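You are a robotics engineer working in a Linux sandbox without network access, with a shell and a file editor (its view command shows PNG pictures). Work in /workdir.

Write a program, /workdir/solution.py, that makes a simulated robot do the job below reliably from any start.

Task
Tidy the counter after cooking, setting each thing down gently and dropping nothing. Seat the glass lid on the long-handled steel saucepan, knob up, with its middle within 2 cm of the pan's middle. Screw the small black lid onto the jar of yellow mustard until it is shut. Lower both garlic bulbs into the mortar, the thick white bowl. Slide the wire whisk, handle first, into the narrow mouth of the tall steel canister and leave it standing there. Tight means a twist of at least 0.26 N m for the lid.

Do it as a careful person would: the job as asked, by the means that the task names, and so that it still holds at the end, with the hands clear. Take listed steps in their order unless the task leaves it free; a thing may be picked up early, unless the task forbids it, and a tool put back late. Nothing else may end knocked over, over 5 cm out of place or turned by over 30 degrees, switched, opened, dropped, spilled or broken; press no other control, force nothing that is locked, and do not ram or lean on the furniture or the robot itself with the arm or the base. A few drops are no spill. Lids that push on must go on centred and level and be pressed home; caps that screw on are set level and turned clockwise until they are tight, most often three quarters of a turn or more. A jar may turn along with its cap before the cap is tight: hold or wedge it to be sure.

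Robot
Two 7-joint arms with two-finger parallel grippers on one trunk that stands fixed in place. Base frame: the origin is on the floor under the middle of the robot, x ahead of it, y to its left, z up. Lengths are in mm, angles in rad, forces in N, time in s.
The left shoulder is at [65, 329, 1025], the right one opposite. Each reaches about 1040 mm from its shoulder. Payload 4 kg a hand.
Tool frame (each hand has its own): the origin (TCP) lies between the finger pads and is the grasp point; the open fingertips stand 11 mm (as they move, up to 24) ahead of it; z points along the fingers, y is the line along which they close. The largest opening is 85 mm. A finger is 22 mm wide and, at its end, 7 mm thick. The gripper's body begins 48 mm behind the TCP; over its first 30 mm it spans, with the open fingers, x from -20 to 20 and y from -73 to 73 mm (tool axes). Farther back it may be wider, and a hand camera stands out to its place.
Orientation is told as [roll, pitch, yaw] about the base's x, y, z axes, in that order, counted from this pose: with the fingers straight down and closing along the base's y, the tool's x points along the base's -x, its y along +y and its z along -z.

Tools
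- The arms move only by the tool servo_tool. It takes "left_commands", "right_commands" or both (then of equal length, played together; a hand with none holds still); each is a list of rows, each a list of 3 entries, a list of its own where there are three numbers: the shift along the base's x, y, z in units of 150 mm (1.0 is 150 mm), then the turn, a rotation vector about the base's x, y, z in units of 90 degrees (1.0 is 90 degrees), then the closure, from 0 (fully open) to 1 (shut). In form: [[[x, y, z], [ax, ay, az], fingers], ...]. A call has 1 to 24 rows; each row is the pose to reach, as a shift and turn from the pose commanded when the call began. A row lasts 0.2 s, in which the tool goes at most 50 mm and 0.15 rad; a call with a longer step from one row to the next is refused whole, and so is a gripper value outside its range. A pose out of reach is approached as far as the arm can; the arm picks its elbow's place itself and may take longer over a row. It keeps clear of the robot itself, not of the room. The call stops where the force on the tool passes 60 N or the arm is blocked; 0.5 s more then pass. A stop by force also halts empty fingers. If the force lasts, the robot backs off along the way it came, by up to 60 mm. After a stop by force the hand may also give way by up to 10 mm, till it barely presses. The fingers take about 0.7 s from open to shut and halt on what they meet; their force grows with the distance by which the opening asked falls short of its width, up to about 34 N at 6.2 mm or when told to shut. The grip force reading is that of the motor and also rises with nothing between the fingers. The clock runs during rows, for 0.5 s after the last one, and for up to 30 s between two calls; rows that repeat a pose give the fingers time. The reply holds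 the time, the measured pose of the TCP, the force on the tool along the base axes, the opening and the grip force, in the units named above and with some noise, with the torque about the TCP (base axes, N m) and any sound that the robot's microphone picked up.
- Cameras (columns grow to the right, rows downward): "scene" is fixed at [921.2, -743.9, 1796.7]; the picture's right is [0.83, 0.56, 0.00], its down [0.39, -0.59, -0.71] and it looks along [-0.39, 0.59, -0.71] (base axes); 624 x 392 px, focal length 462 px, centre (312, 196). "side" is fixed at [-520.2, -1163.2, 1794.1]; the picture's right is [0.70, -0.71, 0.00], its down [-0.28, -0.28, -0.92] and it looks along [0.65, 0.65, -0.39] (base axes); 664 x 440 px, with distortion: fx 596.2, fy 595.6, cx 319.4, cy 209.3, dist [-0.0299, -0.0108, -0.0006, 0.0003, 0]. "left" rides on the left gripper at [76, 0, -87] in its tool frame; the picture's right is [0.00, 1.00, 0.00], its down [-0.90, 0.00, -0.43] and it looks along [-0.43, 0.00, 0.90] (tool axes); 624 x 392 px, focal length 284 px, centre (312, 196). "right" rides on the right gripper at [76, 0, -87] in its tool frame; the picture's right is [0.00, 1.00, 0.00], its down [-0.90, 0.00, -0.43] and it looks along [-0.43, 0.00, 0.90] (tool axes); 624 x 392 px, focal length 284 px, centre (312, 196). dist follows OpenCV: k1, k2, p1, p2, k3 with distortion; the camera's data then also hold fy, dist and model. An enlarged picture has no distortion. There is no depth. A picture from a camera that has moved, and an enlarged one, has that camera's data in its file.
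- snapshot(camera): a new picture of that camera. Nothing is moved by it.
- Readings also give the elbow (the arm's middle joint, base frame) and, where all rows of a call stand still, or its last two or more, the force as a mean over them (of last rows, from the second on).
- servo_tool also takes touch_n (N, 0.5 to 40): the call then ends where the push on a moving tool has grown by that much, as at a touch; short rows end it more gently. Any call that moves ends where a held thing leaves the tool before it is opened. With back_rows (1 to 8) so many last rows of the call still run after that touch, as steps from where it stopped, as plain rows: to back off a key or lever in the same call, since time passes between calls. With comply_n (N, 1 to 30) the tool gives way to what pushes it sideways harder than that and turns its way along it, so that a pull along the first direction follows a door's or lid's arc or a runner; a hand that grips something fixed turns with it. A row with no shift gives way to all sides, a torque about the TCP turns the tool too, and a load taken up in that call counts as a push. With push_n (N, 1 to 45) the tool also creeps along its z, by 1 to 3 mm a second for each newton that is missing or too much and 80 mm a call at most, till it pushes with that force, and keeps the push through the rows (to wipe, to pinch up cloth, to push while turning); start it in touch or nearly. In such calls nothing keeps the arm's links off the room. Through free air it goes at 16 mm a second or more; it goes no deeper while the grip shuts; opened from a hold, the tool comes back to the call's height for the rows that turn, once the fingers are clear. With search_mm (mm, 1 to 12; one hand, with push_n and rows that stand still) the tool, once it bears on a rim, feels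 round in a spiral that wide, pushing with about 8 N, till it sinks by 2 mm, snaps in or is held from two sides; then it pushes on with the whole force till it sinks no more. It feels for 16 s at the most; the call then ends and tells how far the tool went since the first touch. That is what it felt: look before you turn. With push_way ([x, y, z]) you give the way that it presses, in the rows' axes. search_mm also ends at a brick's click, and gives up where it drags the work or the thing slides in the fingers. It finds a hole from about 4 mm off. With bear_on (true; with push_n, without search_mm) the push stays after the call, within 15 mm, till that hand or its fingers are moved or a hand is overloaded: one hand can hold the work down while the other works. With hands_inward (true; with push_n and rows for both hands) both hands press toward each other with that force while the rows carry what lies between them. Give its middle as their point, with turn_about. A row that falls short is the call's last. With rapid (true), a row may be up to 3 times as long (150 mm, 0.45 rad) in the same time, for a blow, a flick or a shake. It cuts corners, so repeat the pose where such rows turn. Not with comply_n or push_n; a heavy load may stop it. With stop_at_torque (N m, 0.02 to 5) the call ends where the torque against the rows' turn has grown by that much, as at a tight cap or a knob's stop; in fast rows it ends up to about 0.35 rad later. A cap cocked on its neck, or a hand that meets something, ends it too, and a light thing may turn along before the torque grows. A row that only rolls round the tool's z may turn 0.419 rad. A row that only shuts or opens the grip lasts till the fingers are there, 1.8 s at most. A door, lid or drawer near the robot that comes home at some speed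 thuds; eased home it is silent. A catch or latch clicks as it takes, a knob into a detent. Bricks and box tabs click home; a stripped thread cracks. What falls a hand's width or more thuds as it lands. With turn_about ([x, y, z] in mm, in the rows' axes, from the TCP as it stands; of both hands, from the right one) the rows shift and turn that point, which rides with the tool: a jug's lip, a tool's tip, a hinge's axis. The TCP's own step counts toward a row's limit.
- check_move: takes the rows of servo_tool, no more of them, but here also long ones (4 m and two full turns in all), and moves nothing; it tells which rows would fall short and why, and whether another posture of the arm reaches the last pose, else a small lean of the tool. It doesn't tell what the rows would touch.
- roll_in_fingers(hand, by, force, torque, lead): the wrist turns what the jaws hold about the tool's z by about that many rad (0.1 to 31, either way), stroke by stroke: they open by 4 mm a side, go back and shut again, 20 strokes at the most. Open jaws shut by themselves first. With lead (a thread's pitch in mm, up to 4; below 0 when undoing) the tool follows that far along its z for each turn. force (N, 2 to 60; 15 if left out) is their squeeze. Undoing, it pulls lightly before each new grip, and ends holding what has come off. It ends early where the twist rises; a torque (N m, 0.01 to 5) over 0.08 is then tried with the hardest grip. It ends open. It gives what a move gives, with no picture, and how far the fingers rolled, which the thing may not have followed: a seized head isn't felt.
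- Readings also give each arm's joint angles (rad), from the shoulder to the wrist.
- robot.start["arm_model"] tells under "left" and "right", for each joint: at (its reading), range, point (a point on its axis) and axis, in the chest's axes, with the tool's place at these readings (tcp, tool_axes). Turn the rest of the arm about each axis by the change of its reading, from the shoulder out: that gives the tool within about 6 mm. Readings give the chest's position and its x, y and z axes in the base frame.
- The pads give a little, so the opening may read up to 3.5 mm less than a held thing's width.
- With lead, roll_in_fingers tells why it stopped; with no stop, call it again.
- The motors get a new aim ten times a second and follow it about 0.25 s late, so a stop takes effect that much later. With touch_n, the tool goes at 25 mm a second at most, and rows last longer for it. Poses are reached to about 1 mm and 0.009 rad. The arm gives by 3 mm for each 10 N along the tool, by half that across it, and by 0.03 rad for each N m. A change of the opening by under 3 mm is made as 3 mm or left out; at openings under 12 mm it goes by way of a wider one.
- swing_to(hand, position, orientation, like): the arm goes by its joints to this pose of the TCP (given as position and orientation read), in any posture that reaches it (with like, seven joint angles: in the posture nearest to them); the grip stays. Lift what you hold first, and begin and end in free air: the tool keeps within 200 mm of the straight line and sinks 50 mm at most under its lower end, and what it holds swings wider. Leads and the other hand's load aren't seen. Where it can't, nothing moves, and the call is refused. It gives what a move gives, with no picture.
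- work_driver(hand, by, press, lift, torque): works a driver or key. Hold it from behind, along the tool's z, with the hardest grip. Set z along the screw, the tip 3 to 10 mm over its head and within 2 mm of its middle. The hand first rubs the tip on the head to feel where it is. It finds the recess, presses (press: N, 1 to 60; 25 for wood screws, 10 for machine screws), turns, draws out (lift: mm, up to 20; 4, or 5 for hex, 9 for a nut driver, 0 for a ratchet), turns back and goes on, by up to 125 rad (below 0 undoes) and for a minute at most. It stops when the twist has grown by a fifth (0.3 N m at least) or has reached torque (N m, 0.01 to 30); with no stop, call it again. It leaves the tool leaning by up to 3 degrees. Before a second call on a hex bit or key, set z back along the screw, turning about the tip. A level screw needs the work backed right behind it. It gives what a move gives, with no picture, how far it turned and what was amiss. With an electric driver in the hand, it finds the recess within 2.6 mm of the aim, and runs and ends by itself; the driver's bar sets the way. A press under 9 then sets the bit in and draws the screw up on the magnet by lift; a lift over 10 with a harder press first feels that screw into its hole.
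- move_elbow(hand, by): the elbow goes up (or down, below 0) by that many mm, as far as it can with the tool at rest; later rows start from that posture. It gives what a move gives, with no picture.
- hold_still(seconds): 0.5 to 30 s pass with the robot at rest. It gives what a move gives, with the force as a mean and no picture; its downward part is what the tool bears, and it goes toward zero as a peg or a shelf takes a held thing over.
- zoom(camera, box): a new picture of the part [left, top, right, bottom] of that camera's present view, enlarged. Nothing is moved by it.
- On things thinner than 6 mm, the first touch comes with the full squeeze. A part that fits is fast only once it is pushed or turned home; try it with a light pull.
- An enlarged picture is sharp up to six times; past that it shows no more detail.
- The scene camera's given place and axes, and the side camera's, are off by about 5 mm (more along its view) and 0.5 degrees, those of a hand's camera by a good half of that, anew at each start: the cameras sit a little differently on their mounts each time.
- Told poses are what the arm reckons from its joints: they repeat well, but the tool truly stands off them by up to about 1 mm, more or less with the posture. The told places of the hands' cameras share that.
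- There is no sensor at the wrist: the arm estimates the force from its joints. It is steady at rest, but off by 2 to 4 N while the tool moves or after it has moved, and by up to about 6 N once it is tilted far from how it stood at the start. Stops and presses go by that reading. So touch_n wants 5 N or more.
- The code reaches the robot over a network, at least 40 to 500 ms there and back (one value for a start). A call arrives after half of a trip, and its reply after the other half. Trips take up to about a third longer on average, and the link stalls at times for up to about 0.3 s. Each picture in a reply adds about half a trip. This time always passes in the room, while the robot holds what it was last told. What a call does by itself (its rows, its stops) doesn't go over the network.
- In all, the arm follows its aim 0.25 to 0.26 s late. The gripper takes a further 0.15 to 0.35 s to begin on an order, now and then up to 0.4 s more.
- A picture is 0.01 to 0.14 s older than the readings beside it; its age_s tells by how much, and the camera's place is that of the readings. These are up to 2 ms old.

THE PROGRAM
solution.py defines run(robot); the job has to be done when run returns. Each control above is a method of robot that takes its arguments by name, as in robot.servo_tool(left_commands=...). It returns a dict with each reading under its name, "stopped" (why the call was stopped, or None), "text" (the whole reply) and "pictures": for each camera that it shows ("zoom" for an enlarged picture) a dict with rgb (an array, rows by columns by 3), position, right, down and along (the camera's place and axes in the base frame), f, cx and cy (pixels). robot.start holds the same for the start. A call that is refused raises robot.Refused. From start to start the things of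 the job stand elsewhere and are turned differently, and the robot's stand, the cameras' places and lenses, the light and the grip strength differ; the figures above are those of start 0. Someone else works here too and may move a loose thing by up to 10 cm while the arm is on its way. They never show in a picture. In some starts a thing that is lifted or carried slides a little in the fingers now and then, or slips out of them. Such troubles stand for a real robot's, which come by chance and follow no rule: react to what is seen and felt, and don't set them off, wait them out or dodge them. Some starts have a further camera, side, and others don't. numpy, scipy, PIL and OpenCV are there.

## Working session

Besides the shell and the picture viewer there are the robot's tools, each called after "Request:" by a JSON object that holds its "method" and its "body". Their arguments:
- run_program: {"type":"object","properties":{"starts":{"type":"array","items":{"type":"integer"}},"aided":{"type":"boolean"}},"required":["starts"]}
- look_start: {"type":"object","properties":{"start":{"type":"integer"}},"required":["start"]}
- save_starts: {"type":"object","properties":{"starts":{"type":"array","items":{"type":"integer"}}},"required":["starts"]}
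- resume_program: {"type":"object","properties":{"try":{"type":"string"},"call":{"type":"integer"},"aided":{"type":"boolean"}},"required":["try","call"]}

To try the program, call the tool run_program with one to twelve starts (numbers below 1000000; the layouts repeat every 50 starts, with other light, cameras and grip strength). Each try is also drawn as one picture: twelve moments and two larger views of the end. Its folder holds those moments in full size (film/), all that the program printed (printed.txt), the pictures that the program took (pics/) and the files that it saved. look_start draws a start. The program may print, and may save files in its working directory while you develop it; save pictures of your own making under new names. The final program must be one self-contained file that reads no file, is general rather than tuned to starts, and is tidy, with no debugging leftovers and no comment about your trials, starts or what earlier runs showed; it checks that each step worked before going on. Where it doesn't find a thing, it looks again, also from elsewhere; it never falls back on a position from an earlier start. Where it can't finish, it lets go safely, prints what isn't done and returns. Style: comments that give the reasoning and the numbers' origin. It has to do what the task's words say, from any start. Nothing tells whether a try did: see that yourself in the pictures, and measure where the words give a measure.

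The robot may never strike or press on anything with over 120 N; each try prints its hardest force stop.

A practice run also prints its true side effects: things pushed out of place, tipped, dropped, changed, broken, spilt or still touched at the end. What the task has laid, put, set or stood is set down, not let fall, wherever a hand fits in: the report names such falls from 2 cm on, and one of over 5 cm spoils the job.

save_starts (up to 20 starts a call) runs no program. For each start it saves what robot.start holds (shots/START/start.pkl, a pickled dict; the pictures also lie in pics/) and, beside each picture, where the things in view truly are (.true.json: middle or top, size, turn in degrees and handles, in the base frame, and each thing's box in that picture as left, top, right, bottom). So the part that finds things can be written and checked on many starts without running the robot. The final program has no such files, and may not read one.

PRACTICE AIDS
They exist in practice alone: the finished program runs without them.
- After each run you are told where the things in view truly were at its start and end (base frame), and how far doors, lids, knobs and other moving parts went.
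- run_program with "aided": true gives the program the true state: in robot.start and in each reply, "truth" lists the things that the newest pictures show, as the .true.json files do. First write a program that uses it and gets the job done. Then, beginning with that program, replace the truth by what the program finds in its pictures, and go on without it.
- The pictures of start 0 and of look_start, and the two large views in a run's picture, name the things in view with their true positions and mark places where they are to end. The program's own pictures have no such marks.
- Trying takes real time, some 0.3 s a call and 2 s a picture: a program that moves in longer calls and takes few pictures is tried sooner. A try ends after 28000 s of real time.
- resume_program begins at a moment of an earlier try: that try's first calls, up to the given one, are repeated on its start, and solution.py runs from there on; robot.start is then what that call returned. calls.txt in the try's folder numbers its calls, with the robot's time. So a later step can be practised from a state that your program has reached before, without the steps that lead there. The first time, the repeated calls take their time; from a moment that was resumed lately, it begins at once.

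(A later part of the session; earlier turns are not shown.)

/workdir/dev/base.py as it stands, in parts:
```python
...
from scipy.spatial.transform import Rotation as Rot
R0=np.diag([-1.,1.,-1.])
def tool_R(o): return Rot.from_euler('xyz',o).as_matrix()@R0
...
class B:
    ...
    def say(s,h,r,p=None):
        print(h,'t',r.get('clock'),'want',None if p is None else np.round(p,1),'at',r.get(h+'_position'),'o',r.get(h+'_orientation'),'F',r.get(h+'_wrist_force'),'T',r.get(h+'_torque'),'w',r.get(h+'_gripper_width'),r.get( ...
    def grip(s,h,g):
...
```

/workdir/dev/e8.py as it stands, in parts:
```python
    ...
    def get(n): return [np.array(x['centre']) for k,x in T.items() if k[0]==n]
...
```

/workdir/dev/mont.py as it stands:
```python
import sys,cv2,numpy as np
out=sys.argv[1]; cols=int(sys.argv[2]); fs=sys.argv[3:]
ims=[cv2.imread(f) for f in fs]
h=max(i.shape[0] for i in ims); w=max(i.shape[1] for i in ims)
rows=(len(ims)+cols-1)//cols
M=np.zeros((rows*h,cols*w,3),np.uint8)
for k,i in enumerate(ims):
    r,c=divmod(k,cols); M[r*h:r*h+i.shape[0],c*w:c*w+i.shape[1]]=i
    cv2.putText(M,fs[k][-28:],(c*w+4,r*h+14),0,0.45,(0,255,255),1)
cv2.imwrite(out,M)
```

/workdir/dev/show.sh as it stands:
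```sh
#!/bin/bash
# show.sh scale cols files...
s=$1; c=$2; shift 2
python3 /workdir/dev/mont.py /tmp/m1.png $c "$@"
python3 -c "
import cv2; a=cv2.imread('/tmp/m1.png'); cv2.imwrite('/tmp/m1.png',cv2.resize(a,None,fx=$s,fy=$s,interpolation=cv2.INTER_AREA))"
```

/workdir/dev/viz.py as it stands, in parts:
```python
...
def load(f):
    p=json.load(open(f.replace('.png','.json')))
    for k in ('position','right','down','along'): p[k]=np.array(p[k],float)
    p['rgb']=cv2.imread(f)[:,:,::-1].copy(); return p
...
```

Request:
{"method": "run_program", "body": {"starts": [51,52,53,54,55,56], "aided": true}}

```text
start 51: the program ran to its end; ended at 75 s after 44 calls; force stops 0; side effects: none; picture: runs/012_start51/film.png
truly, at the start (base frame, mm): saucepan lid middle [640.0, 310.0, 944.0], turned -90.0 degrees; saucepan middle [820.0, 303.0, 964.0], turned 90.0 degrees; mustard jar middle [700.0, 140.0, 958.0], turned -90.0 degrees; garlic bulb middle [616.0, 22.0, 937.0], turned -66.0 degrees; mortar middle [920.0, 27.0, 960.0], turned 15.0 degrees; garlic bulb middle [732.0, -50.0, 937.0], turned -77.0 degrees; whisk middle [748.0, -123.0, 932.0], turned 101.0 degrees; steel canister middle [651.0, -390.0, 1005.0], turned -106.0 degrees; lid middle [600.0, 110.0, 921.0], turned -90.0 degrees; sponge middle [700.0, -520.0, 931.0]; toaster browning dial middle [772.0, -340.0, 953.0], turned to 100.0 degrees (shut 0.0, open 250.0)
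truly, at the end (base frame, mm): saucepan lid middle [640.0, 310.0, 944.0], turned -90.0 degrees; saucepan middle [820.0, 303.0, 964.0], turned 90.0 degrees; mustard jar middle [700.0, 140.0, 958.0], turned -90.0 degrees; garlic bulb middle [616.0, 22.0, 937.0], turned -66.0 degrees; mortar middle [920.0, 27.0, 960.0], turned 15.0 degrees; garlic bulb middle [732.0, -50.0, 937.0], turned -77.0 degrees; whisk middle [748.0, -123.0, 932.0], turned 101.0 degrees; steel canister middle [651.0, -390.0, 1005.0], turned -106.0 degrees; lid middle [600.0, 110.0, 921.0], turned -90.0 degrees; ladle middle [1038.0, 287.0, 1027.0], turned 82.0 degrees; cooking spoon middle [1038.0, 253.0, 1047.0], turned 144.0 degrees; wooden spoon middle [1056.0, 235.0, 1063.0], turned 125.0 degrees; wooden spoon middle [1060.0, 309.0, 1050.0], turned -151.0 degrees; wooden spatula middle [1078.0, 238.0, 1051.0], turned -158.0 degrees; utensil crock middle [1071.0, 275.0, 999.0], turned -90.0 degrees
truly, parts that move: toaster browning dial turns from 0 (shut) to 250 (open) degrees: 100 at the start, 100 to 100 on the way, 100 at the end; toaster lever slides from 0 (shut) to 76 (open) mm: -0 at the start, -0 to -0 on the way, -0 at the end; toaster cancel button slides from 0 (shut) to 2 (open) mm: -0 at the start, -0 to -0 on the way, -0 at the end; top counter drawer slides from 0 (shut) to 495 (open) mm: 0 at the start, 0 to 0 on the way, 0 at the end; second counter drawer slides from 0 (shut) to 495 (open) mm: 0 at the start, 0 to 0 on the way, 0 at the end
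[]
right t 27.2 want [ 541.7 -139.7 1284.5] at [541.7, -139.2, 1284.2] o [0.005, 0.733, -2.971] F [0.4, 1.1, 1.4] T [-0.39, 0.22, 0.11] w 85.2 0.1 q [0.161, 0.042, -0.374, 1.309, 0.288, 1.11, -0.396] el [76.1, -333.0, 1445.0]   []
right t 32.0 want [ 778.1 -125.2 1042.3] at [777.0, -125.6, 1043.3] o [0.002, 0.269, -2.877] F [-0.3, 2.0, 0.5] T [-0.4, -0.01, 0.07] w 85.2 0.1 q [0.276, 1.112, -0.185, 0.042, 0.188, 1.721, -0.016] el [423.9, -233.0, 1212.9]   []
right t 37.6 want [ 572.1  -17.2 1024.1] at [572.8, -16.2, 1023.1] o [0.0, 0.611, -2.574] F [-0.5, 0.8, 1.5] T [-0.3, 0.06, 0.2] w 85.2 0.2 q [0.319, 0.37, -0.302, 1.688, 0.23, 0.496, -0.171] el [205.1, -288.0, 1418.0]   []
right t 42.4 want [ 677.9  -78.3 1024.1] at [677.8, -78.2, 1024.1] o [0.0, 0.609, -2.754] F [0.3, 2.4, 1.5] T [-0.37, 0.31, 0.03] w 85.2 0.1 q [0.244, 0.506, -0.222, 1.456, 0.211, 0.588, -0.157] el [257.9, -286.0, 1394.0]   []
right t 47.3 want [ 829.7   -7.7 1083.1] at [829.3, -8.5, 1084.2] o [0.0, 0.881, -2.747] F [-0.6, 0.0, 1.9] T [-0.28, 0.21, 0.13] w 85.2 0.0 q [0.316, 0.754, -0.178, 0.991, 0.234, 0.527, -0.143] el [334.9, -246.0, 1332.0]   []
right t 53.4 want [ 582.5 -391.1 1190.3] at [582.7, -391.7, 1190.4] o [-0.004, 0.526, 3.039] F [-0.8, 2.5, 0.6] T [-0.45, 0.12, 0.01] w 85.2 0.1 q [-0.175, 0.138, -0.054, 1.381, -0.009, 1.098, 0.024] el [116.1, -344.9, 1442.0]   []
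right t 55.5 want [ 450. -380. 1280.] at [449.8, -380.2, 1280.3] o [0.0, 0.522, 3.138] F [0.2, 1.3, 1.3] T [-0.37, 0.26, 0.04] w 85.2 0.0 q [-0.222, -0.131, -0.007, 1.356, -0.106, 1.405, 0.201] el [5.0, -322.9, 1442.2]   []
left t 59.4 want [ 577.6  307.  1060.3] at [577.6, 306.4, 1061.5] o [-0.002, 0.555, 3.11] F [1.7, -1.7, -0.2] T [0.13, 0.08, 0.06] w 85.2 0.1 q [0.103, 0.148, 0.061, 1.801, 0.0, 0.635, -0.014] el [123.0, 328.7, 1440.9]   []
left t 64.6 want [ 738.6  246.7 1111.6] at [738.7, 246.7, 1110.7] o [0.005, 0.7, 2.998] F [0.1, -2.3, -0.6] T [0.35, -0.04, 0.29] w 85.2 0.1 q [0.115, 0.431, 0.012, 1.33, -0.058, 0.682, 0.072] el [234.8, 315.0, 1407.1]   []
left t 70.1 want [ 600.3  107.7 1038. ] at [599.7, 108.0, 1039.1] o [-0.005, -0.002, 2.761] F [0.4, -1.1, -0.3] T [0.0, -0.05, 0.01] w 85.2 0.1 q [0.382, 0.696, -0.021, 0.871, 0.019, 1.576, -0.017] el [312.0, 234.0, 1348.0]   []
left t 74.8 want [ 657.1  157.4 1100.7] at [656.9, 158.0, 1101.8] o [-0.002, 0.435, 2.85] F [0.6, -2.0, -1.2] T [0.22, -0.13, -0.1] w 85.2 0.0 q [0.265, 0.436, -0.017, 1.211, 0.005, 1.061, 0.009] el [233.1, 288.1, 1406.0]   []

start 52: the program ran to its end; ended at 78 s after 44 calls; force stops 0; side effects: none; picture: runs/012_start52/film.png
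truly, at the start (base frame, mm): saucepan lid middle [590.0, 260.0, 944.0], turned -90.0 degrees; saucepan middle [770.0, 253.0, 964.0], turned 90.0 degrees; mustard jar middle [626.0, 91.0, 958.0], turned -95.0 degrees; garlic bulb middle [595.0, -97.0, 937.0], turned 175.0 degrees; mortar middle [799.0, -46.0, 960.0], turned 68.0 degrees; garlic bulb middle [635.0, 4.0, 937.0], turned -81.0 degrees; whisk middle [698.0, -173.0, 932.0], turned 101.0 degrees; steel canister middle [524.0, -402.0, 1005.0], turned 81.0 degrees; lid middle [550.0, 60.0, 921.0], turned -90.0 degrees; toaster cancel button middle [725.0, -330.0, 953.0], slid to -0.0 (shut 0.0, open 2.0); toaster browning dial middle [722.0, -390.0, 953.0], turned to 100.0 degrees (shut 0.0, open 250.0); sponge middle [650.0, -570.0, 931.0]
truly, at the end (base frame, mm): saucepan lid middle [590.0, 260.0, 944.0], turned -90.0 degrees; saucepan middle [770.0, 253.0, 964.0], turned 90.0 degrees; mustard jar middle [626.0, 91.0, 958.0], turned -95.0 degrees; garlic bulb middle [595.0, -97.0, 937.0], turned 175.0 degrees; mortar middle [799.0, -46.0, 960.0], turned 68.0 degrees; garlic bulb middle [635.0, 4.0, 937.0], turned -81.0 degrees; whisk middle [698.0, -173.0, 932.0], turned 101.0 degrees; steel canister middle [524.0, -402.0, 1005.0], turned 81.0 degrees; lid middle [550.0, 60.0, 921.0], turned -90.0 degrees; ladle middle [988.0, 237.0, 1027.0], turned 82.0 degrees; cooking spoon middle [988.0, 203.0, 1047.0], turned 144.0 degrees; toaster browning dial middle [722.0, -390.0, 953.0], turned to 100.0 degrees (shut 0.0, open 250.0); toaster cancel button middle [725.0, -330.0, 953.0], slid to -0.0 (shut 0.0, open 2.0); wooden spoon middle [1006.0, 185.0, 1063.0], turned 125.0 degrees; sponge middle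 [650.0, -570.0, 931.0]; toaster lever middle [831.0, -360.0, 1041.0], slid to -0.0 (shut 0.0, open 76.0)
truly, parts that move: toaster cancel button slides from 0 (shut) to 2 (open) mm: -0 at the start, -0 to -0 on the way, -0 at the end; toaster browning dial turns from 0 (shut) to 250 (open) degrees: 100 at the start, 100 to 100 on the way, 100 at the end; toaster lever slides from 0 (shut) to 76 (open) mm: -0 at the start, -0 to -0 on the way, -0 at the end; top counter drawer slides from 0 (shut) to 495 (open) mm: 0 at the start, 0 to 0 on the way, 0 at the end
 want [ 541.7 -139.7 1284.5] at [541.2, -139.4, 1284.5] o [-0.003, 0.737, -2.979] F [-1.8, -2.3, -0.9] T [0.22, -0.13, 0.07] w 85.1 0.0 q [0.25, 0.033, -0.271, 1.319, 0.271, 1.1, -0.389] el [72.7, -331.9, 1445.0]   []
right t 30.5 want [ 745.  -189.4 1042.3] at [744.7, -189.3, 1044.4] o [-0.003, 0.265, -2.917] F [-1.5, -1.7, 1.0] T [0.13, -0.03, -0.1] w 85.1 0.5 q [0.166, 0.813, -0.096, 0.668, 0.065, 1.396, 0.002] el [361.9, -284.9, 1314.0]   []
right t 37.8 want [ 546.7 -121.7 1024.1] at [546.9, -121.7, 1024.4] o [0.003, 0.609, -2.728] F [-0.7, -2.5, -0.3] T [0.21, 0.14, 0.26] w 85.1 0.0 q [0.291, 0.201, -0.126, 1.904, 0.059, 0.433, -0.04] el [141.0, -311.0, 1437.1]   []
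right t 43.1 want [ 578.7  -25.2 1024.1] at [578.8, -24.9, 1025.0] o [-0.005, 0.611, -2.618] F [-1.1, -0.7, 1.0] T [0.02, 0.28, -0.01] w 85.1 0.0 q [0.41, 0.356, -0.162, 1.686, 0.133, 0.496, -0.115] el [196.1, -277.1, 1419.1]   []
right t 48.2 want [ 714.6  -72.  1083.1] at [714.1, -71.8, 1083.3] o [0.005, 0.876, -2.77] F [-1.9, -2.4, 1.5] T [0.22, 0.58, -0.01] w 85.1 0.1 q [0.333, 0.436, -0.068, 1.545, 0.143, 0.288, -0.129] el [229.9, -277.0, 1405.9]   []
right t 55.5 want [ 454.8 -384.5 1190.3] at [454.5, -384.3, 1190.6] o [0.0, 0.527, 2.988] F [-1.2, -2.9, 0.4] T [0.46, 0.14, 0.24] w 85.1 0.1 q [0.059, -0.178, 0.148, 1.686, 0.063, 1.103, -0.073] el [-13.0, -339.8, 1439.1]   []
right t 57.4 want [ 450. -380. 1280.] at [449.6, -379.7, 1280.1] o [0.005, 0.522, -3.14] F [0.3, -2.4, -1.0] T [0.16, 0.19, 0.12] w 85.1 0.1 q [0.082, -0.143, 0.223, 1.363, -0.038, 1.4, 0.145] el [2.0, -339.9, 1440.9]   []
left t 60.4 want [ 538.3  276.3 1060.3] at [537.3, 276.3, 1060.1] o [0.004, 0.558, 3.019] F [-0.3, -0.2, 0.9] T [-0.12, -0.2, -0.08] w 85.1 0.2 q [-0.014, 0.068, -0.12, 1.904, -0.01, 0.611, 0.028] el [86.9, 335.9, 1445.1]   []
left t 66.8 want [ 681.6  195.1 1111.6] at [682.3, 194.4, 1111.9] o [0.004, 0.698, 2.92] F [0.5, -2.0, -0.1] T [-0.05, -0.05, 0.11] w 85.1 0.1 q [0.099, 0.328, -0.148, 1.487, 0.075, 0.632, -0.045] el [194.0, 322.0, 1423.1]   []
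left t 72.1 want [ 555.1   63.3 1038. ] at [555.3, 63.3, 1038.9] o [0.002, 0.003, 2.641] F [1.8, -0.3, 0.5] T [-0.01, 0.09, -0.1] w 85.1 0.1 q [0.396, 0.642, -0.204, 0.988, 0.12, 1.52, -0.066] el [292.9, 238.0, 1363.1]   []
left t 77.0 want [ 572.2  118.8 1100.7] at [572.0, 119.0, 1100.0] o [-0.005, 0.443, 2.738] F [0.9, -2.6, -1.4] T [0.16, -0.04, 0.03] w 85.1 0.0 q [0.244, 0.276, -0.195, 1.461, 0.08, 0.967, -0.051] el [172.1, 307.9, 1430.1]   []

start 53: the program ran to its end; ended at 73 s after 44 calls; force stops 0; side effects: none; picture: runs/012_start53/film.png
truly, at the start (base frame, mm): saucepan lid middle [590.0, 310.0, 944.0], turned -90.0 degrees; saucepan middle [770.0, 303.0, 964.0], turned 90.0 degrees; mustard jar middle [625.0, 113.0, 958.0], turned 169.0 degrees; garlic bulb middle [596.0, 26.0, 937.0], turned -25.0 degrees; mortar middle [854.0, 13.0, 960.0], turned -114.0 degrees; garlic bulb middle [675.0, 15.0, 937.0], turned 121.0 degrees; whisk middle [698.0, -123.0, 932.0], turned 101.0 degrees; steel canister middle [567.0, -384.0, 1005.0], turned 26.0 degrees; lid middle [550.0, 110.0, 921.0], turned -90.0 degrees; sponge middle [650.0, -520.0, 931.0]; toaster browning dial middle [722.0, -340.0, 953.0], turned to 100.0 degrees (shut 0.0, open 250.0); toaster cancel button middle [725.0, -280.0, 953.0], slid to -0.0 (shut 0.0, open 2.0)
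truly, at the end (base frame, mm): saucepan lid middle [590.0, 310.0, 944.0], turned -90.0 degrees; saucepan middle [770.0, 303.0, 964.0], turned 90.0 degrees; mustard jar middle [625.0, 113.0, 958.0], turned 169.0 degrees; garlic bulb middle [596.0, 26.0, 937.0], turned -25.0 degrees; mortar middle [854.0, 13.0, 960.0], turned -114.0 degrees; garlic bulb middle [675.0, 15.0, 937.0], turned 121.0 degrees; whisk middle [698.0, -123.0, 932.0], turned 101.0 degrees; steel canister middle [567.0, -384.0, 1005.0], turned 26.0 degrees; lid middle [550.0, 110.0, 921.0], turned -90.0 degrees; cooking spoon middle [988.0, 253.0, 1047.0], turned 144.0 degrees; ladle middle [988.0, 287.0, 1027.0], turned 82.0 degrees; sponge middle [650.0, -520.0, 931.0]; toaster browning dial middle [722.0, -340.0, 953.0], turned to 100.0 degrees (shut 0.0, open 250.0); toaster cancel button middle [725.0, -280.0, 953.0], slid to -0.0 (shut 0.0, open 2.0); wooden spoon middle [1006.0, 235.0, 1063.0], turned 125.0 degrees
truly, parts that move: toaster browning dial turns from 0 (shut) to 250 (open) degrees: 100 at the start, 100 to 100 on the way, 100 at the end; toaster cancel button slides from 0 (shut) to 2 (open) mm: -0 at the start, -0 to -0 on the way, -0 at the end; toaster lever slides from 0 (shut) to 76 (open) mm: -0 at the start, -0 to -0 on the way, -0 at the end; top counter drawer slides from 0 (shut) to 495 (open) mm: 0 at the start, 0 to 0 on the way, 0 at the end
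want [ 541.7 -139.7 1284.5] at [542.0, -140.2, 1284.5] o [0.005, 0.728, -2.967] F [2.7, 2.2, -1.4] T [-0.21, 0.04, -0.36] w 85.2 0.0 q [0.141, 0.044, -0.387, 1.306, 0.279, 1.114, -0.384] el [77.1, -334.1, 1445.0]   []
right t 29.3 want [ 725.5 -129.8 1042.3] at [725.7, -128.6, 1042.2] o [0.009, 0.26, -2.854] F [1.8, 1.0, -0.8] T [-0.2, 0.05, -0.16] w 85.2 0.1 q [0.185, 0.826, -0.356, 0.686, 0.3, 1.401, -0.122] el [363.9, -278.9, 1312.1]   []
right t 35.6 want [ 541.    -2.4 1024.1] at [542.0, -1.9, 1024.2] o [0.0, 0.609, -2.552] F [1.3, 1.2, -1.1] T [-0.11, 0.1, -0.15] w 85.2 0.1 q [0.351, 0.333, -0.326, 1.738, 0.271, 0.489, -0.239] el [189.0, -288.9, 1423.0]   []
right t 42.2 want [ 624.8  -14.8 1024.1] at [624.3, -15.2, 1024.9] o [-0.004, 0.613, -2.63] F [2.1, 0.8, -0.1] T [-0.17, 0.09, -0.29] w 85.2 0.0 q [0.318, 0.463, -0.281, 1.534, 0.253, 0.557, -0.194] el [239.0, -276.9, 1402.1]   []
right t 46.9 want [ 770.9  -32.3 1083.1] at [770.9, -32.0, 1083.3] o [0.005, 0.876, -2.728] F [2.1, 1.6, -1.2] T [-0.09, -0.12, -0.43] w 85.2 0.2 q [0.279, 0.599, -0.201, 1.281, 0.264, 0.4, -0.178] el [289.1, -269.9, 1373.0]   []
right t 52.4 want [ 501.  -370.6 1190.3] at [501.9, -370.4, 1190.9] o [-0.003, 0.527, 3.033] F [2.7, 1.2, -0.7] T [-0.05, 0.07, -0.37] w 85.2 0.1 q [-0.168, -0.061, -0.072, 1.588, -0.002, 1.087, -0.01] el [33.8, -330.9, 1445.1]   []
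right t 54.9 want [ 450. -380. 1280.] at [449.6, -380.1, 1279.3] o [0.007, 0.516, -3.14] F [3.0, 2.6, -1.6] T [-0.35, 0.21, -0.51] w 85.2 0.2 q [-0.188, -0.129, 0.016, 1.356, -0.094, 1.407, 0.195] el [5.9, -325.0, 1442.2]   []
left t 57.7 want [ 520.9  316.9 1060.3] at [521.0, 317.2, 1060.2] o [0.0, 0.558, 3.101] F [1.9, 1.9, 1.2] T [-0.42, 0.36, -0.01] w 85.2 0.1 q [-0.047, 0.021, -0.065, 1.953, -0.017, 0.609, 0.033] el [68.1, 336.1, 1445.0]   []
left t 63.5 want [ 684.7  235.1 1111.6] at [684.8, 234.4, 1110.4] o [-0.007, 0.698, 2.974] F [1.1, 1.6, 1.1] T [-0.41, 0.25, -0.15] w 85.2 0.0 q [0.065, 0.316, -0.113, 1.51, 0.066, 0.621, -0.037] el [190.0, 326.9, 1424.8]   []
left t 68.1 want [ 552.3  117.  1038. ] at [552.4, 117.0, 1038.3] o [0.0, -0.003, 2.723] F [1.4, 0.3, -2.3] T [-0.18, 0.11, -0.05] w 85.2 0.0 q [0.311, 0.574, -0.182, 1.107, 0.098, 1.473, -0.054] el [277.7, 266.0, 1378.9]   []
left t 72.6 want [ 573.9  133.8 1100.7] at [573.5, 133.9, 1100.8] o [-0.002, 0.437, 2.777] F [0.9, 1.9, 2.0] T [-0.31, 0.25, -0.07] w 85.2 0.1 q [0.23, 0.271, -0.178, 1.463, 0.073, 0.979, -0.056] el [170.1, 309.8, 1431.0]   []

start 54: the program ran to its end; ended at 68 s after 44 calls; force stops 0; side effects: none; picture: runs/012_start54/film.png
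truly, at the start (base frame, mm): saucepan lid middle [590.0, 360.0, 944.0], turned -90.0 degrees; saucepan middle [770.0, 353.0, 964.0], turned 90.0 degrees; mustard jar middle [667.0, 58.0, 958.0], turned 100.0 degrees; garlic bulb middle [592.0, 7.0, 937.0], turned -173.0 degrees; mortar middle [846.0, 54.0, 960.0], turned 160.0 degrees; garlic bulb middle [524.0, 58.0, 937.0], turned 177.0 degrees; whisk middle [698.0, -73.0, 932.0], turned 101.0 degrees; steel canister middle [605.0, -299.0, 1005.0], turned -101.0 degrees; lid middle [550.0, 160.0, 921.0], turned -90.0 degrees; sponge middle [650.0, -470.0, 931.0]; toaster browning dial middle [722.0, -290.0, 953.0], turned to 100.0 degrees (shut 0.0, open 250.0); toaster cancel button middle [725.0, -230.0, 953.0], slid to -0.0 (shut 0.0, open 2.0)
truly, at the end (base frame, mm): saucepan lid middle [590.0, 360.0, 944.0], turned -90.0 degrees; saucepan middle [770.0, 353.0, 964.0], turned 90.0 degrees; mustard jar middle [667.0, 58.0, 958.0], turned 100.0 degrees; garlic bulb middle [592.0, 7.0, 937.0], turned -173.0 degrees; mortar middle [762.0, 95.0, 960.0], turned 161.0 degrees; garlic bulb middle [524.0, 58.0, 937.0], turned 177.0 degrees; whisk middle [698.0, -73.0, 932.0], turned 101.0 degrees; steel canister middle [605.0, -299.0, 1005.0], turned -101.0 degrees; lid middle [550.0, 160.0, 921.0], turned -90.0 degrees; toaster cancel button middle [725.0, -230.0, 953.0], slid to -0.0 (shut 0.0, open 2.0); toaster lever middle [831.0, -260.0, 1041.0], slid to -0.0 (shut 0.0, open 76.0); toaster browning dial middle [722.0, -290.0, 953.0], turned to 100.0 degrees (shut 0.0, open 250.0); cooking spoon middle [988.0, 303.0, 1047.0], turned 144.0 degrees; sponge middle [650.0, -470.0, 931.0]; top counter drawer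 middle [757.0, -171.0, 785.0], slid to 0.0 (shut 0.0, open 495.0); toaster middle [862.0, -260.0, 1010.0], turned -90.0 degrees
truly, parts that move: toaster browning dial turns from 0 (shut) to 250 (open) degrees: 100 at the start, 100 to 100 on the way, 100 at the end; toaster cancel button slides from 0 (shut) to 2 (open) mm: -0 at the start, -0 to -0 on the way, -0 at the end; toaster lever slides from 0 (shut) to 76 (open) mm: -0 at the start, -0 to -0 on the way, -0 at the end; top counter drawer slides from 0 (shut) to 495 (open) mm: 0 at the start, 0 to 0 on the way, 0 at the end
4.9 want [ 541.7 -139.7 1284.5] at [541.4, -139.0, 1285.1] o [0.002, 0.731, -2.974] F [0.8, -0.5, -1.6] T [0.02, -0.32, -0.26] w 85.1 0.0 q [0.239, 0.038, -0.286, 1.309, 0.276, 1.11, -0.389] el [74.9, -332.0, 1445.0]   []
right t 29.3 want [ 733.6  -85.3 1042.3] at [733.3, -85.5, 1043.2] o [-0.003, 0.262, -2.785] F [-0.8, 0.2, 0.3] T [0.11, -0.27, -0.09] w 85.1 0.0 q [0.293, 0.897, -0.209, 0.513, 0.173, 1.478, -0.042] el [376.0, -239.8, 1288.2]   []
right t 35.1 want [ 537.8  -20.8 1024.1] at [537.9, -20.5, 1023.4] o [0.009, 0.61, -2.574] F [-0.7, 0.9, -0.3] T [-0.01, -0.18, -0.17] w 85.1 0.0 q [0.386, 0.297, -0.255, 1.785, 0.232, 0.468, -0.216] el [174.0, -290.1, 1427.9]   []
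right t 39.2 want [ 465.9    5.9 1024.1] at [465.7, 5.7, 1024.2] o [0.0, 0.611, -2.445] F [0.4, -0.4, 0.9] T [0.21, -0.14, -0.05] w 85.1 0.3 q [0.405, 0.208, -0.333, 1.908, 0.176, 0.431, -0.15] el [140.1, -301.9, 1437.1]   []
right t 43.9 want [ 761.2   24.  1083.1] at [760.3, 24.4, 1083.7] o [0.002, 0.869, -2.689] F [-0.1, -1.2, -0.4] T [0.42, -0.15, -0.13] w 85.1 0.0 q [0.396, 0.63, -0.145, 1.213, 0.243, 0.442, -0.194] el [290.0, -240.0, 1365.1]   []
right t 49.9 want [ 551.3 -303.8 1190.3] at [550.3, -304.3, 1190.8] o [0.003, 0.525, -3.079] F [0.1, -0.7, -0.5] T [0.03, -0.16, 0.16] w 85.1 0.0 q [-0.049, 0.054, -0.105, 1.475, 0.005, 1.087, 0.007] el [81.9, -336.0, 1445.1]   []
right t 51.5 want [ 450. -380. 1280.] at [449.9, -379.9, 1280.2] o [0.005, 0.523, -3.142] F [-0.4, -0.8, -1.4] T [0.08, -0.38, -0.24] w 85.1 0.1 q [-0.162, -0.134, 0.037, 1.36, -0.091, 1.401, 0.19] el [4.0, -326.0, 1442.2]   []
left t 54.7 want [ 520.   347.7 1060.3] at [520.0, 346.9, 1060.9] o [0.001, 0.56, -3.081] F [0.4, -1.3, 0.4] T [0.28, 0.03, 0.15] w 85.1 0.0 q [0.044, 0.014, 0.073, 1.957, 0.024, 0.613, -0.047] el [66.1, 335.1, 1446.1]   []
left t 60.0 want [ 683.2  285.5 1111.6] at [685.1, 284.9, 1111.7] o [-0.005, 0.7, 3.053] F [0.2, -0.4, -0.3] T [0.07, 0.01, 0.08] w 85.1 0.1 q [0.079, 0.297, 0.019, 1.529, -0.028, 0.618, 0.04] el [183.0, 326.0, 1427.0]   []
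left t 63.9 want [ 548.2  154.8 1038. ] at [548.0, 155.1, 1038.1] o [-0.002, 0.002, 2.807] F [1.5, -0.8, -0.5] T [0.09, 0.24, -0.05] w 85.1 0.1 q [0.309, 0.515, -0.061, 1.196, 0.031, 1.429, -0.03] el [259.1, 272.0, 1390.8]   []
left t 67.6 want [ 620.6   69.9 1100.7] at [620.7, 70.7, 1100.8] o [0.0, 0.436, 2.721] F [0.9, 0.5, 1.4] T [-0.01, 0.21, 0.01] w 85.1 0.1 q [0.38, 0.429, -0.089, 1.227, 0.059, 1.051, -0.051] el [224.0, 269.9, 1407.9]   []

start 55: the program ran to its end; ended at 83 s after 44 calls; force stops 0; side effects: none; picture: runs/012_start55/film.png
truly, at the start (base frame, mm): saucepan lid middle [540.0, 310.0, 944.0], turned -90.0 degrees; saucepan middle [720.0, 303.0, 964.0], turned 90.0 degrees; mustard jar middle [622.0, -51.0, 958.0], turned -94.0 degrees; garlic bulb middle [476.0, -55.0, 937.0], turned -144.0 degrees; mortar middle [786.0, 16.0, 960.0], turned 140.0 degrees; garlic bulb middle [586.0, 86.0, 937.0], turned 125.0 degrees; whisk middle [648.0, -123.0, 932.0], turned 101.0 degrees; steel canister middle [555.0, -216.0, 1005.0], turned 49.0 degrees; lid middle [500.0, 110.0, 921.0], turned -90.0 degrees; toaster browning dial middle [672.0, -340.0, 953.0], turned to 100.0 degrees (shut 0.0, open 250.0); sponge middle [600.0, -520.0, 931.0]; toaster cancel button middle [675.0, -280.0, 953.0], slid to -0.0 (shut 0.0, open 2.0); toaster lever middle [781.0, -310.0, 1041.0], slid to -0.0 (shut 0.0, open 76.0)
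truly, at the end (base frame, mm): saucepan lid middle [540.0, 310.0, 944.0], turned -90.0 degrees; saucepan middle [720.0, 303.0, 964.0], turned 90.0 degrees; mustard jar middle [622.0, -51.0, 958.0], turned -94.0 degrees; garlic bulb middle [476.0, -55.0, 937.0], turned -144.0 degrees; mortar middle [786.0, 16.0, 960.0], turned 140.0 degrees; garlic bulb middle [586.0, 86.0, 937.0], turned 125.0 degrees; whisk middle [648.0, -123.0, 932.0], turned 101.0 degrees; steel canister middle [555.0, -216.0, 1005.0], turned 49.0 degrees; lid middle [500.0, 110.0, 921.0], turned -90.0 degrees; toaster cancel button middle [675.0, -280.0, 953.0], slid to -0.0 (shut 0.0, open 2.0); toaster lever middle [781.0, -310.0, 1041.0], slid to -0.0 (shut 0.0, open 76.0); toaster browning dial middle [672.0, -340.0, 953.0], turned to 100.0 degrees (shut 0.0, open 250.0); toaster middle [812.0, -310.0, 1010.0], turned -90.0 degrees; top counter drawer middle [707.0, -221.0, 785.0], slid to 0.0 (shut 0.0, open 495.0); sponge middle [600.0, -520.0, 931.0]; kitchen roll middle [990.0, -80.0, 1030.0], turned -90.0 degrees
truly, parts that move: toaster browning dial turns from 0 (shut) to 250 (open) degrees: 100 at the start, 100 to 100 on the way, 100 at the end; toaster cancel button slides from 0 (shut) to 2 (open) mm: -0 at the start, -0 to -0 on the way, -0 at the end; toaster lever slides from 0 (shut) to 76 (open) mm: -0 at the start, -0 to -0 on the way, -0 at the end; top counter drawer slides from 0 (shut) to 495 (open) mm: 0 at the start, 0 to 0 on the way, 0 at the end
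9.1 want [ 541.7 -139.7 1284.5] at [541.7, -139.6, 1284.3] o [0.003, 0.735, -2.962] F [-1.5, -2.2, 2.2] T [0.37, 0.1, 0.22] w 85.2 0.1 q [0.23, 0.035, -0.286, 1.318, 0.265, 1.1, -0.372] el [74.0, -333.0, 1445.0]   []
right t 34.7 want [ 675.  -129.2 1042.3] at [674.4, -129.0, 1041.7] o [0.002, 0.263, -2.833] F [-2.1, -0.1, 2.1] T [-0.07, -0.1, -0.05] w 85.2 0.0 q [0.162, 0.67, -0.34, 0.984, 0.248, 1.257, -0.143] el [317.1, -293.9, 1356.1]   []
right t 41.2 want [ 416.9  -92.5 1024.1] at [417.1, -91.7, 1024.0] o [-0.007, 0.609, -2.56] F [-1.7, -0.7, 2.5] T [-0.13, -0.06, 0.13] w 85.2 0.1 q [0.005, -0.023, -0.557, 2.152, -0.068, 0.4, 0.072] el [46.8, -336.0, 1445.1]   []
right t 47.3 want [ 553.3   51.3 1024.1] at [552.3, 50.3, 1024.3] o [-0.007, 0.613, -2.473] F [-1.2, 0.5, 1.7] T [-0.05, -0.03, -0.08] w 85.2 0.0 q [0.314, 0.44, -0.482, 1.613, 0.408, 0.545, -0.312] el [229.9, -280.8, 1407.1]   []
right t 53.1 want [ 701.8  -20.4 1083.1] at [701.3, -19.9, 1084.2] o [-0.003, 0.878, -2.705] F [-1.5, 0.4, 1.8] T [-0.07, 0.0, -0.1] w 85.2 0.1 q [0.257, 0.475, -0.3, 1.504, 0.485, 0.328, -0.414] el [246.0, -287.0, 1399.8]   []
right t 58.4 want [ 510.2 -210.6 1190.3] at [510.8, -209.9, 1190.4] o [0.005, 0.519, -2.91] F [-2.7, -0.2, 2.2] T [0.16, -0.19, -0.04] w 85.2 0.0 q [-0.18, 0.012, -0.459, 1.517, 0.038, 1.098, -0.056] el [60.8, -335.9, 1445.9]   []
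right t 61.2 want [ 450. -380. 1280.] at [450.0, -380.4, 1279.7] o [-0.003, 0.52, 3.138] F [-2.6, 0.6, 1.6] T [0.12, -0.17, 0.05] w 85.2 0.0 q [-0.384, -0.127, -0.131, 1.351, -0.143, 1.412, 0.234] el [8.1, -315.0, 1442.0]   []
left t 64.5 want [ 492.3  316.7 1060.3] at [492.3, 316.2, 1061.0] o [0.0, 0.558, 3.101] F [-0.7, 0.2, -1.2] T [-0.1, -0.14, 0.25] w 85.2 0.2 q [0.206, -0.056, 0.173, 2.023, 0.009, 0.616, 0.003] el [39.0, 340.0, 1444.9]   []
left t 70.0 want [ 641.2  225.3 1111.6] at [640.9, 226.0, 1112.6] o [-0.005, 0.7, 2.972] F [-1.4, 0.5, -1.2] T [-0.07, -0.13, 0.08] w 85.2 0.0 q [0.255, 0.209, 0.091, 1.641, -0.021, 0.59, 0.007] el [147.1, 313.0, 1436.1]   []
left t 76.1 want [ 499.3  112.6 1038. ] at [498.6, 112.6, 1037.8] o [0.002, -0.005, 2.68] F [-0.5, 0.9, -0.5] T [-0.19, -0.05, 0.21] w 85.2 0.1 q [0.471, 0.447, 0.023, 1.306, -0.01, 1.396, 0.012] el [224.9, 252.1, 1403.8]   []
left t 82.3 want [ 569.9  -26.9 1100.7] at [570.6, -26.4, 1101.2] o [-0.002, 0.434, 2.543] F [-1.0, 1.1, -0.2] T [-0.18, -0.11, 0.0] w 85.2 0.1 q [0.59, 0.442, -0.035, 1.206, 0.026, 1.061, -0.026] el [212.1, 235.1, 1404.9]   []

start 56: the program ran to its end; ended at 75 s after 44 calls; force stops 0; side effects: none; picture: runs/012_start56/film.png
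truly, at the start (base frame, mm): saucepan lid middle [640.0, 260.0, 944.0], turned -90.0 degrees; saucepan middle [820.0, 253.0, 964.0], turned 90.0 degrees; mustard jar middle [592.0, -34.0, 958.0], turned 49.0 degrees; garlic bulb middle [724.0, -93.0, 937.0], turned 63.0 degrees; mortar middle [914.0, -42.0, 960.0], turned -93.0 degrees; garlic bulb middle [722.0, 20.0, 937.0], turned -4.0 degrees; whisk middle [748.0, -173.0, 932.0], turned 101.0 degrees; steel canister middle [666.0, -459.0, 1005.0], turned 147.0 degrees; lid middle [600.0, 60.0, 921.0], turned -90.0 degrees; sponge middle [700.0, -570.0, 931.0]
truly, at the end (base frame, mm): saucepan lid middle [640.0, 260.0, 944.0], turned -90.0 degrees; saucepan middle [820.0, 253.0, 964.0], turned 90.0 degrees; mustard jar middle [592.0, -34.0, 958.0], turned 49.0 degrees; garlic bulb middle [724.0, -93.0, 937.0], turned 63.0 degrees; mortar middle [914.0, -42.0, 960.0], turned -93.0 degrees; garlic bulb middle [722.0, 20.0, 937.0], turned -4.0 degrees; whisk middle [748.0, -173.0, 932.0], turned 101.0 degrees; steel canister middle [666.0, -459.0, 1005.0], turned 147.0 degrees; lid middle [600.0, 60.0, 921.0], turned -90.0 degrees; toaster cancel button middle [775.0, -330.0, 953.0], slid to -0.0 (shut 0.0, open 2.0)
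truly, parts that move: toaster lever slides from 0 (shut) to 76 (open) mm: -0 at the start, -0 to -0 on the way, -0 at the end; toaster browning dial turns from 0 (shut) to 250 (open) degrees: 100 at the start, 100 to 100 on the way, 100 at the end; toaster cancel button slides from 0 (shut) to 2 (open) mm: -0 at the start, -0 to -0 on the way, -0 at the end; top counter drawer slides from 0 (shut) to 495 (open) mm: 0 at the start, 0 to 0 on the way, 0 at the end; second counter drawer slides from 0 (shut) to 495 (open) mm: 0 at the start, 0 to 0 on the way, 0 at the end
 want [ 541.7 -139.7 1284.5] at [540.8, -139.1, 1284.8] o [0.0, 0.731, -2.962] F [0.6, -0.9, -1.1] T [0.2, -0.25, -0.01] w 85.1 0.0 q [0.105, 0.04, -0.419, 1.309, 0.269, 1.107, -0.374] el [75.0, -333.9, 1444.8]   []
right t 31.3 want [ 775.  -174.  1042.3] at [775.0, -174.3, 1042.0] o [0.002, 0.264, -2.934] F [-0.6, 0.2, -0.4] T [0.01, -0.14, 0.0] w 85.1 0.1 q [0.166, 0.984, -0.302, 0.342, 0.276, 1.567, -0.059] el [406.0, -278.0, 1259.1]   []
right t 37.4 want [ 664.7 -110.5 1024.1] at [664.8, -110.8, 1024.4] o [0.002, 0.613, -2.799] F [-0.6, -0.2, -1.3] T [0.1, -0.15, -0.05] w 85.1 0.1 q [0.208, 0.45, -0.208, 1.548, 0.206, 0.546, -0.169] el [239.0, -298.0, 1404.0]   []
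right t 42.1 want [ 672.     8.4 1024.1] at [672.0, 8.2, 1025.0] o [-0.008, 0.618, -2.656] F [0.1, 1.1, -1.5] T [-0.17, -0.13, -0.04] w 85.1 0.1 q [0.372, 0.574, -0.229, 1.342, 0.236, 0.628, -0.185] el [273.7, -253.0, 1378.9]   []
right t 48.3 want [ 822.7  -82.5 1083.1] at [822.8, -84.0, 1081.5] o [-0.005, 0.869, -2.824] F [-1.4, 1.1, -2.2] T [-0.08, -0.43, -0.23] w 85.1 0.0 q [0.216, 0.675, -0.173, 1.14, 0.201, 0.468, -0.119] el [317.0, -278.9, 1354.0]   []
right t 55.0 want [ 605.4 -445.6 1190.3] at [604.5, -447.0, 1190.8] o [0.005, 0.529, 2.937] F [0.3, 0.5, -1.0] T [-0.07, 0.05, -0.18] w 85.1 0.0 q [-0.272, 0.211, -0.077, 1.29, 0.026, 1.112, -0.01] el [142.9, -359.0, 1435.9]   []
right t 57.1 want [ 450. -380. 1280.] at [449.9, -379.9, 1279.7] o [0.003, 0.52, -3.14] F [-0.2, 0.6, -1.8] T [-0.13, -0.12, 0.0] w 85.1 0.0 q [-0.304, -0.129, -0.073, 1.354, -0.122, 1.407, 0.218] el [6.0, -319.1, 1441.8]   []
left t 61.0 want [ 578.2  269.8 1060.3] at [577.2, 269.6, 1061.5] o [0.0, 0.558, 3.019] F [-0.7, -0.1, 1.0] T [-0.08, 0.16, 0.01] w 85.1 0.1 q [0.136, 0.154, 0.03, 1.798, -0.017, 0.632, 0.024] el [125.2, 327.0, 1441.0]   []
left t 65.4 want [ 732.7  189.5 1111.6] at [732.6, 189.3, 1111.4] o [0.0, 0.703, 2.934] F [-0.6, -1.7, -0.4] T [0.11, 0.07, 0.16] w 85.1 0.1 q [0.204, 0.436, 0.0, 1.321, -0.003, 0.681, 0.005] el [234.9, 299.1, 1406.1]   []
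left t 70.1 want [ 591.4   58.  1038. ] at [590.9, 57.6, 1038.5] o [0.004, -0.002, 2.672] F [-0.3, 0.8, 1.6] T [0.03, 0.08, 0.1] w 85.1 0.1 q [0.45, 0.742, -0.051, 0.791, 0.03, 1.613, -0.017] el [317.9, 210.9, 1335.0]   []
left t 74.8 want [ 555.8  -18.4 1100.7] at [555.9, -18.3, 1101.7] o [-0.004, 0.442, 2.539] F [-0.9, -1.4, -0.4] T [0.06, -0.07, 0.14] w 85.1 0.0 q [0.552, 0.396, -0.098, 1.279, 0.063, 1.026, -0.052] el [201.0, 250.1, 1413.1]   []
```

```bash
cd /workdir; ls runs/012_start54; python - <<'E'
import pickle
d=pickle.load(open('runs/012_start54/data.pkl','rb'))
for l in d['log']:
    t=l['truth']; t=t['things'] if isinstance(t,dict) else t
    print(l['tag'],l['hand'],l['P'],[x['centre'] for x in t if x['name']=='mortar'], l['pic'].keys())
E
ls runs/012_start54/pics | head -50; cat runs/012_start54/calls.txt | cut -c1-150 | head -50
```

```text
calls.txt
data.pkl
film
film.png
pics
printed.txt
solution.py
survey left [ 541.6  260.  1284.6] [[846.0, 54.0, 960.0]] dict_keys(['position', 'right', 'down', 'along', 'f', 'cx', 'cy', 'age_s', 'rgb'])
survey right [ 541.8 -380.3 1285.1] [[846.0, 54.0, 960.0]] dict_keys(['position', 'right', 'down', 'along', 'f', 'cx', 'cy', 'age_s', 'rgb'])
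survey left [ 541.5   20.4 1284.4] [[846.0, 54.0, 960.0]] dict_keys(['position', 'right', 'down', 'along', 'f', 'cx', 'cy', 'age_s', 'rgb'])
survey right [ 541.4 -139.  1285.1] [[846.0, 54.0, 960.0]] dict_keys(['position', 'right', 'down', 'along', 'f', 'cx', 'cy', 'age_s', 'rgb'])
whisk right [ 733.3  -85.5 1043.2] [[791.0, 81.0, 960.0]] dict_keys(['position', 'right', 'down', 'along', 'f', 'cx', 'cy', 'age_s', 'rgb'])
garlic right [ 537.9  -20.5 1023.4] [[762.0, 95.0, 960.0]] dict_keys(['position', 'right', 'down', 'along', 'f', 'cx', 'cy', 'age_s', 'rgb'])
garlic right [ 465.7    5.7 1024.2] [[762.0, 95.0, 960.0]] dict_keys(['position', 'right', 'down', 'along', 'f', 'cx', 'cy', 'age_s', 'rgb'])
mortar right [ 760.3   24.4 1083.7] [[762.0, 95.0, 960.0]] dict_keys(['position', 'right', 'down', 'along', 'f', 'cx', 'cy', 'age_s', 'rgb'])
canister right [ 550.3 -304.3 1190.8] [[762.0, 95.0, 960.0]] dict_keys(['position', 'right', 'down', 'along', 'f', 'cx', 'cy', 'age_s', 'rgb'])
glass left [ 520.   346.9 1060.9] [[762.0, 95.0, 960.0]] dict_keys(['position', 'right', 'down', 'along', 'f', 'cx', 'cy', 'age_s', 'rgb'])
pan left [ 685.1  284.9 1111.7] [[762.0, 95.0, 960.0]] dict_keys(['position', 'right', 'down', 'along', 'f', 'cx', 'cy', 'age_s', 'rgb'])
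cap left [ 548.   155.1 1038.1] [[762.0, 95.0, 960.0]] dict_keys(['position', 'right', 'down', 'along', 'f', 'cx', 'cy', 'age_s', 'rgb'])
jar left [ 620.7   70.7 1100.8] [[762.0, 95.0, 960.0]] dict_keys(['position', 'right', 'down', 'along', 'f', 'cx', 'cy', 'age_s', 'rgb'])
000_left.json
000_left.png
000_right.json
000_right.png
000_scene.json
000_scene.png
000_side.json
000_side.png
005_left.json
005_left.png
006_right.json
006_right.png
008_left.json
008_left.png
012_right.json
012_right.png
016_right.json
016_right.png
021_right.json
021_right.png
025_right.json
025_right.png
030_right.json
030_right.png
035_right.json
035_right.png
040_left.json
040_left.png
045_left.json
045_left.png
049_left.json
049_left.png
054_left.json
054_left.png
1 8.9 s swing_to
2 17.8 s swing_to
3 17.8 s snapshot
4 17.9 s snapshot
5 20.7 s servo_tool
6 20.7 s snapshot
7 22.9 s servo_tool
8 24.9 s servo_tool
9 24.9 s snapshot
10 27.7 s servo_tool
11 29.3 s servo_tool
12 29.4 s snapshot
13 31.1 s servo_tool
14 33.7 s servo_tool
15 35.1 s servo_tool
16 35.1 s snapshot
17 36.7 s servo_tool
18 37.6 s servo_tool
19 39.2 s servo_tool
20 39.2 s snapshot
21 40.6 s servo_tool
22 42.9 s servo_tool
23 43.9 s servo_tool
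24 44.0 s snapshot
25 45.0 s servo_tool
26 48.3 s servo_tool
27 49.9 s servo_tool
28 49.9 s snapshot
29 51.5 s servo_tool
30 53.6 s servo_tool
31 54.7 s servo_tool
32 54.8 s snapshot
33 56.1 s servo_tool
34 58.5 s servo_tool
35 60.0 s servo_tool
36 60.0 s snapshot
37 60.8 s servo_tool
38 62.7 s servo_tool
39 63.9 s servo_tool
40 64.0 s snapshot
41 65.2 s servo_tool
42 66.6 s servo_tool
43 67.6 s servo_tool
44 67.6 s snapshot
```

```bash
cd /workdir; python - <<'E'
s=open('dev/base.py').read()
s=s.replace("        print(h,'t',r.get('clock')","        if not QUIET: print(h,'t',r.get('clock')").replace("R0=np.diag","QUIET=True\nR0=np.diag",1)
open('dev/baseq.py','w').write(s)
E
cat dev/baseq.py dev/e8.py > solution.py; dev/show.sh 0.62 4 runs/012_start54/pics/0{05,06,08,12,16,21,25,30,35,40,45,49}*.png
```

```text
(no output)
```

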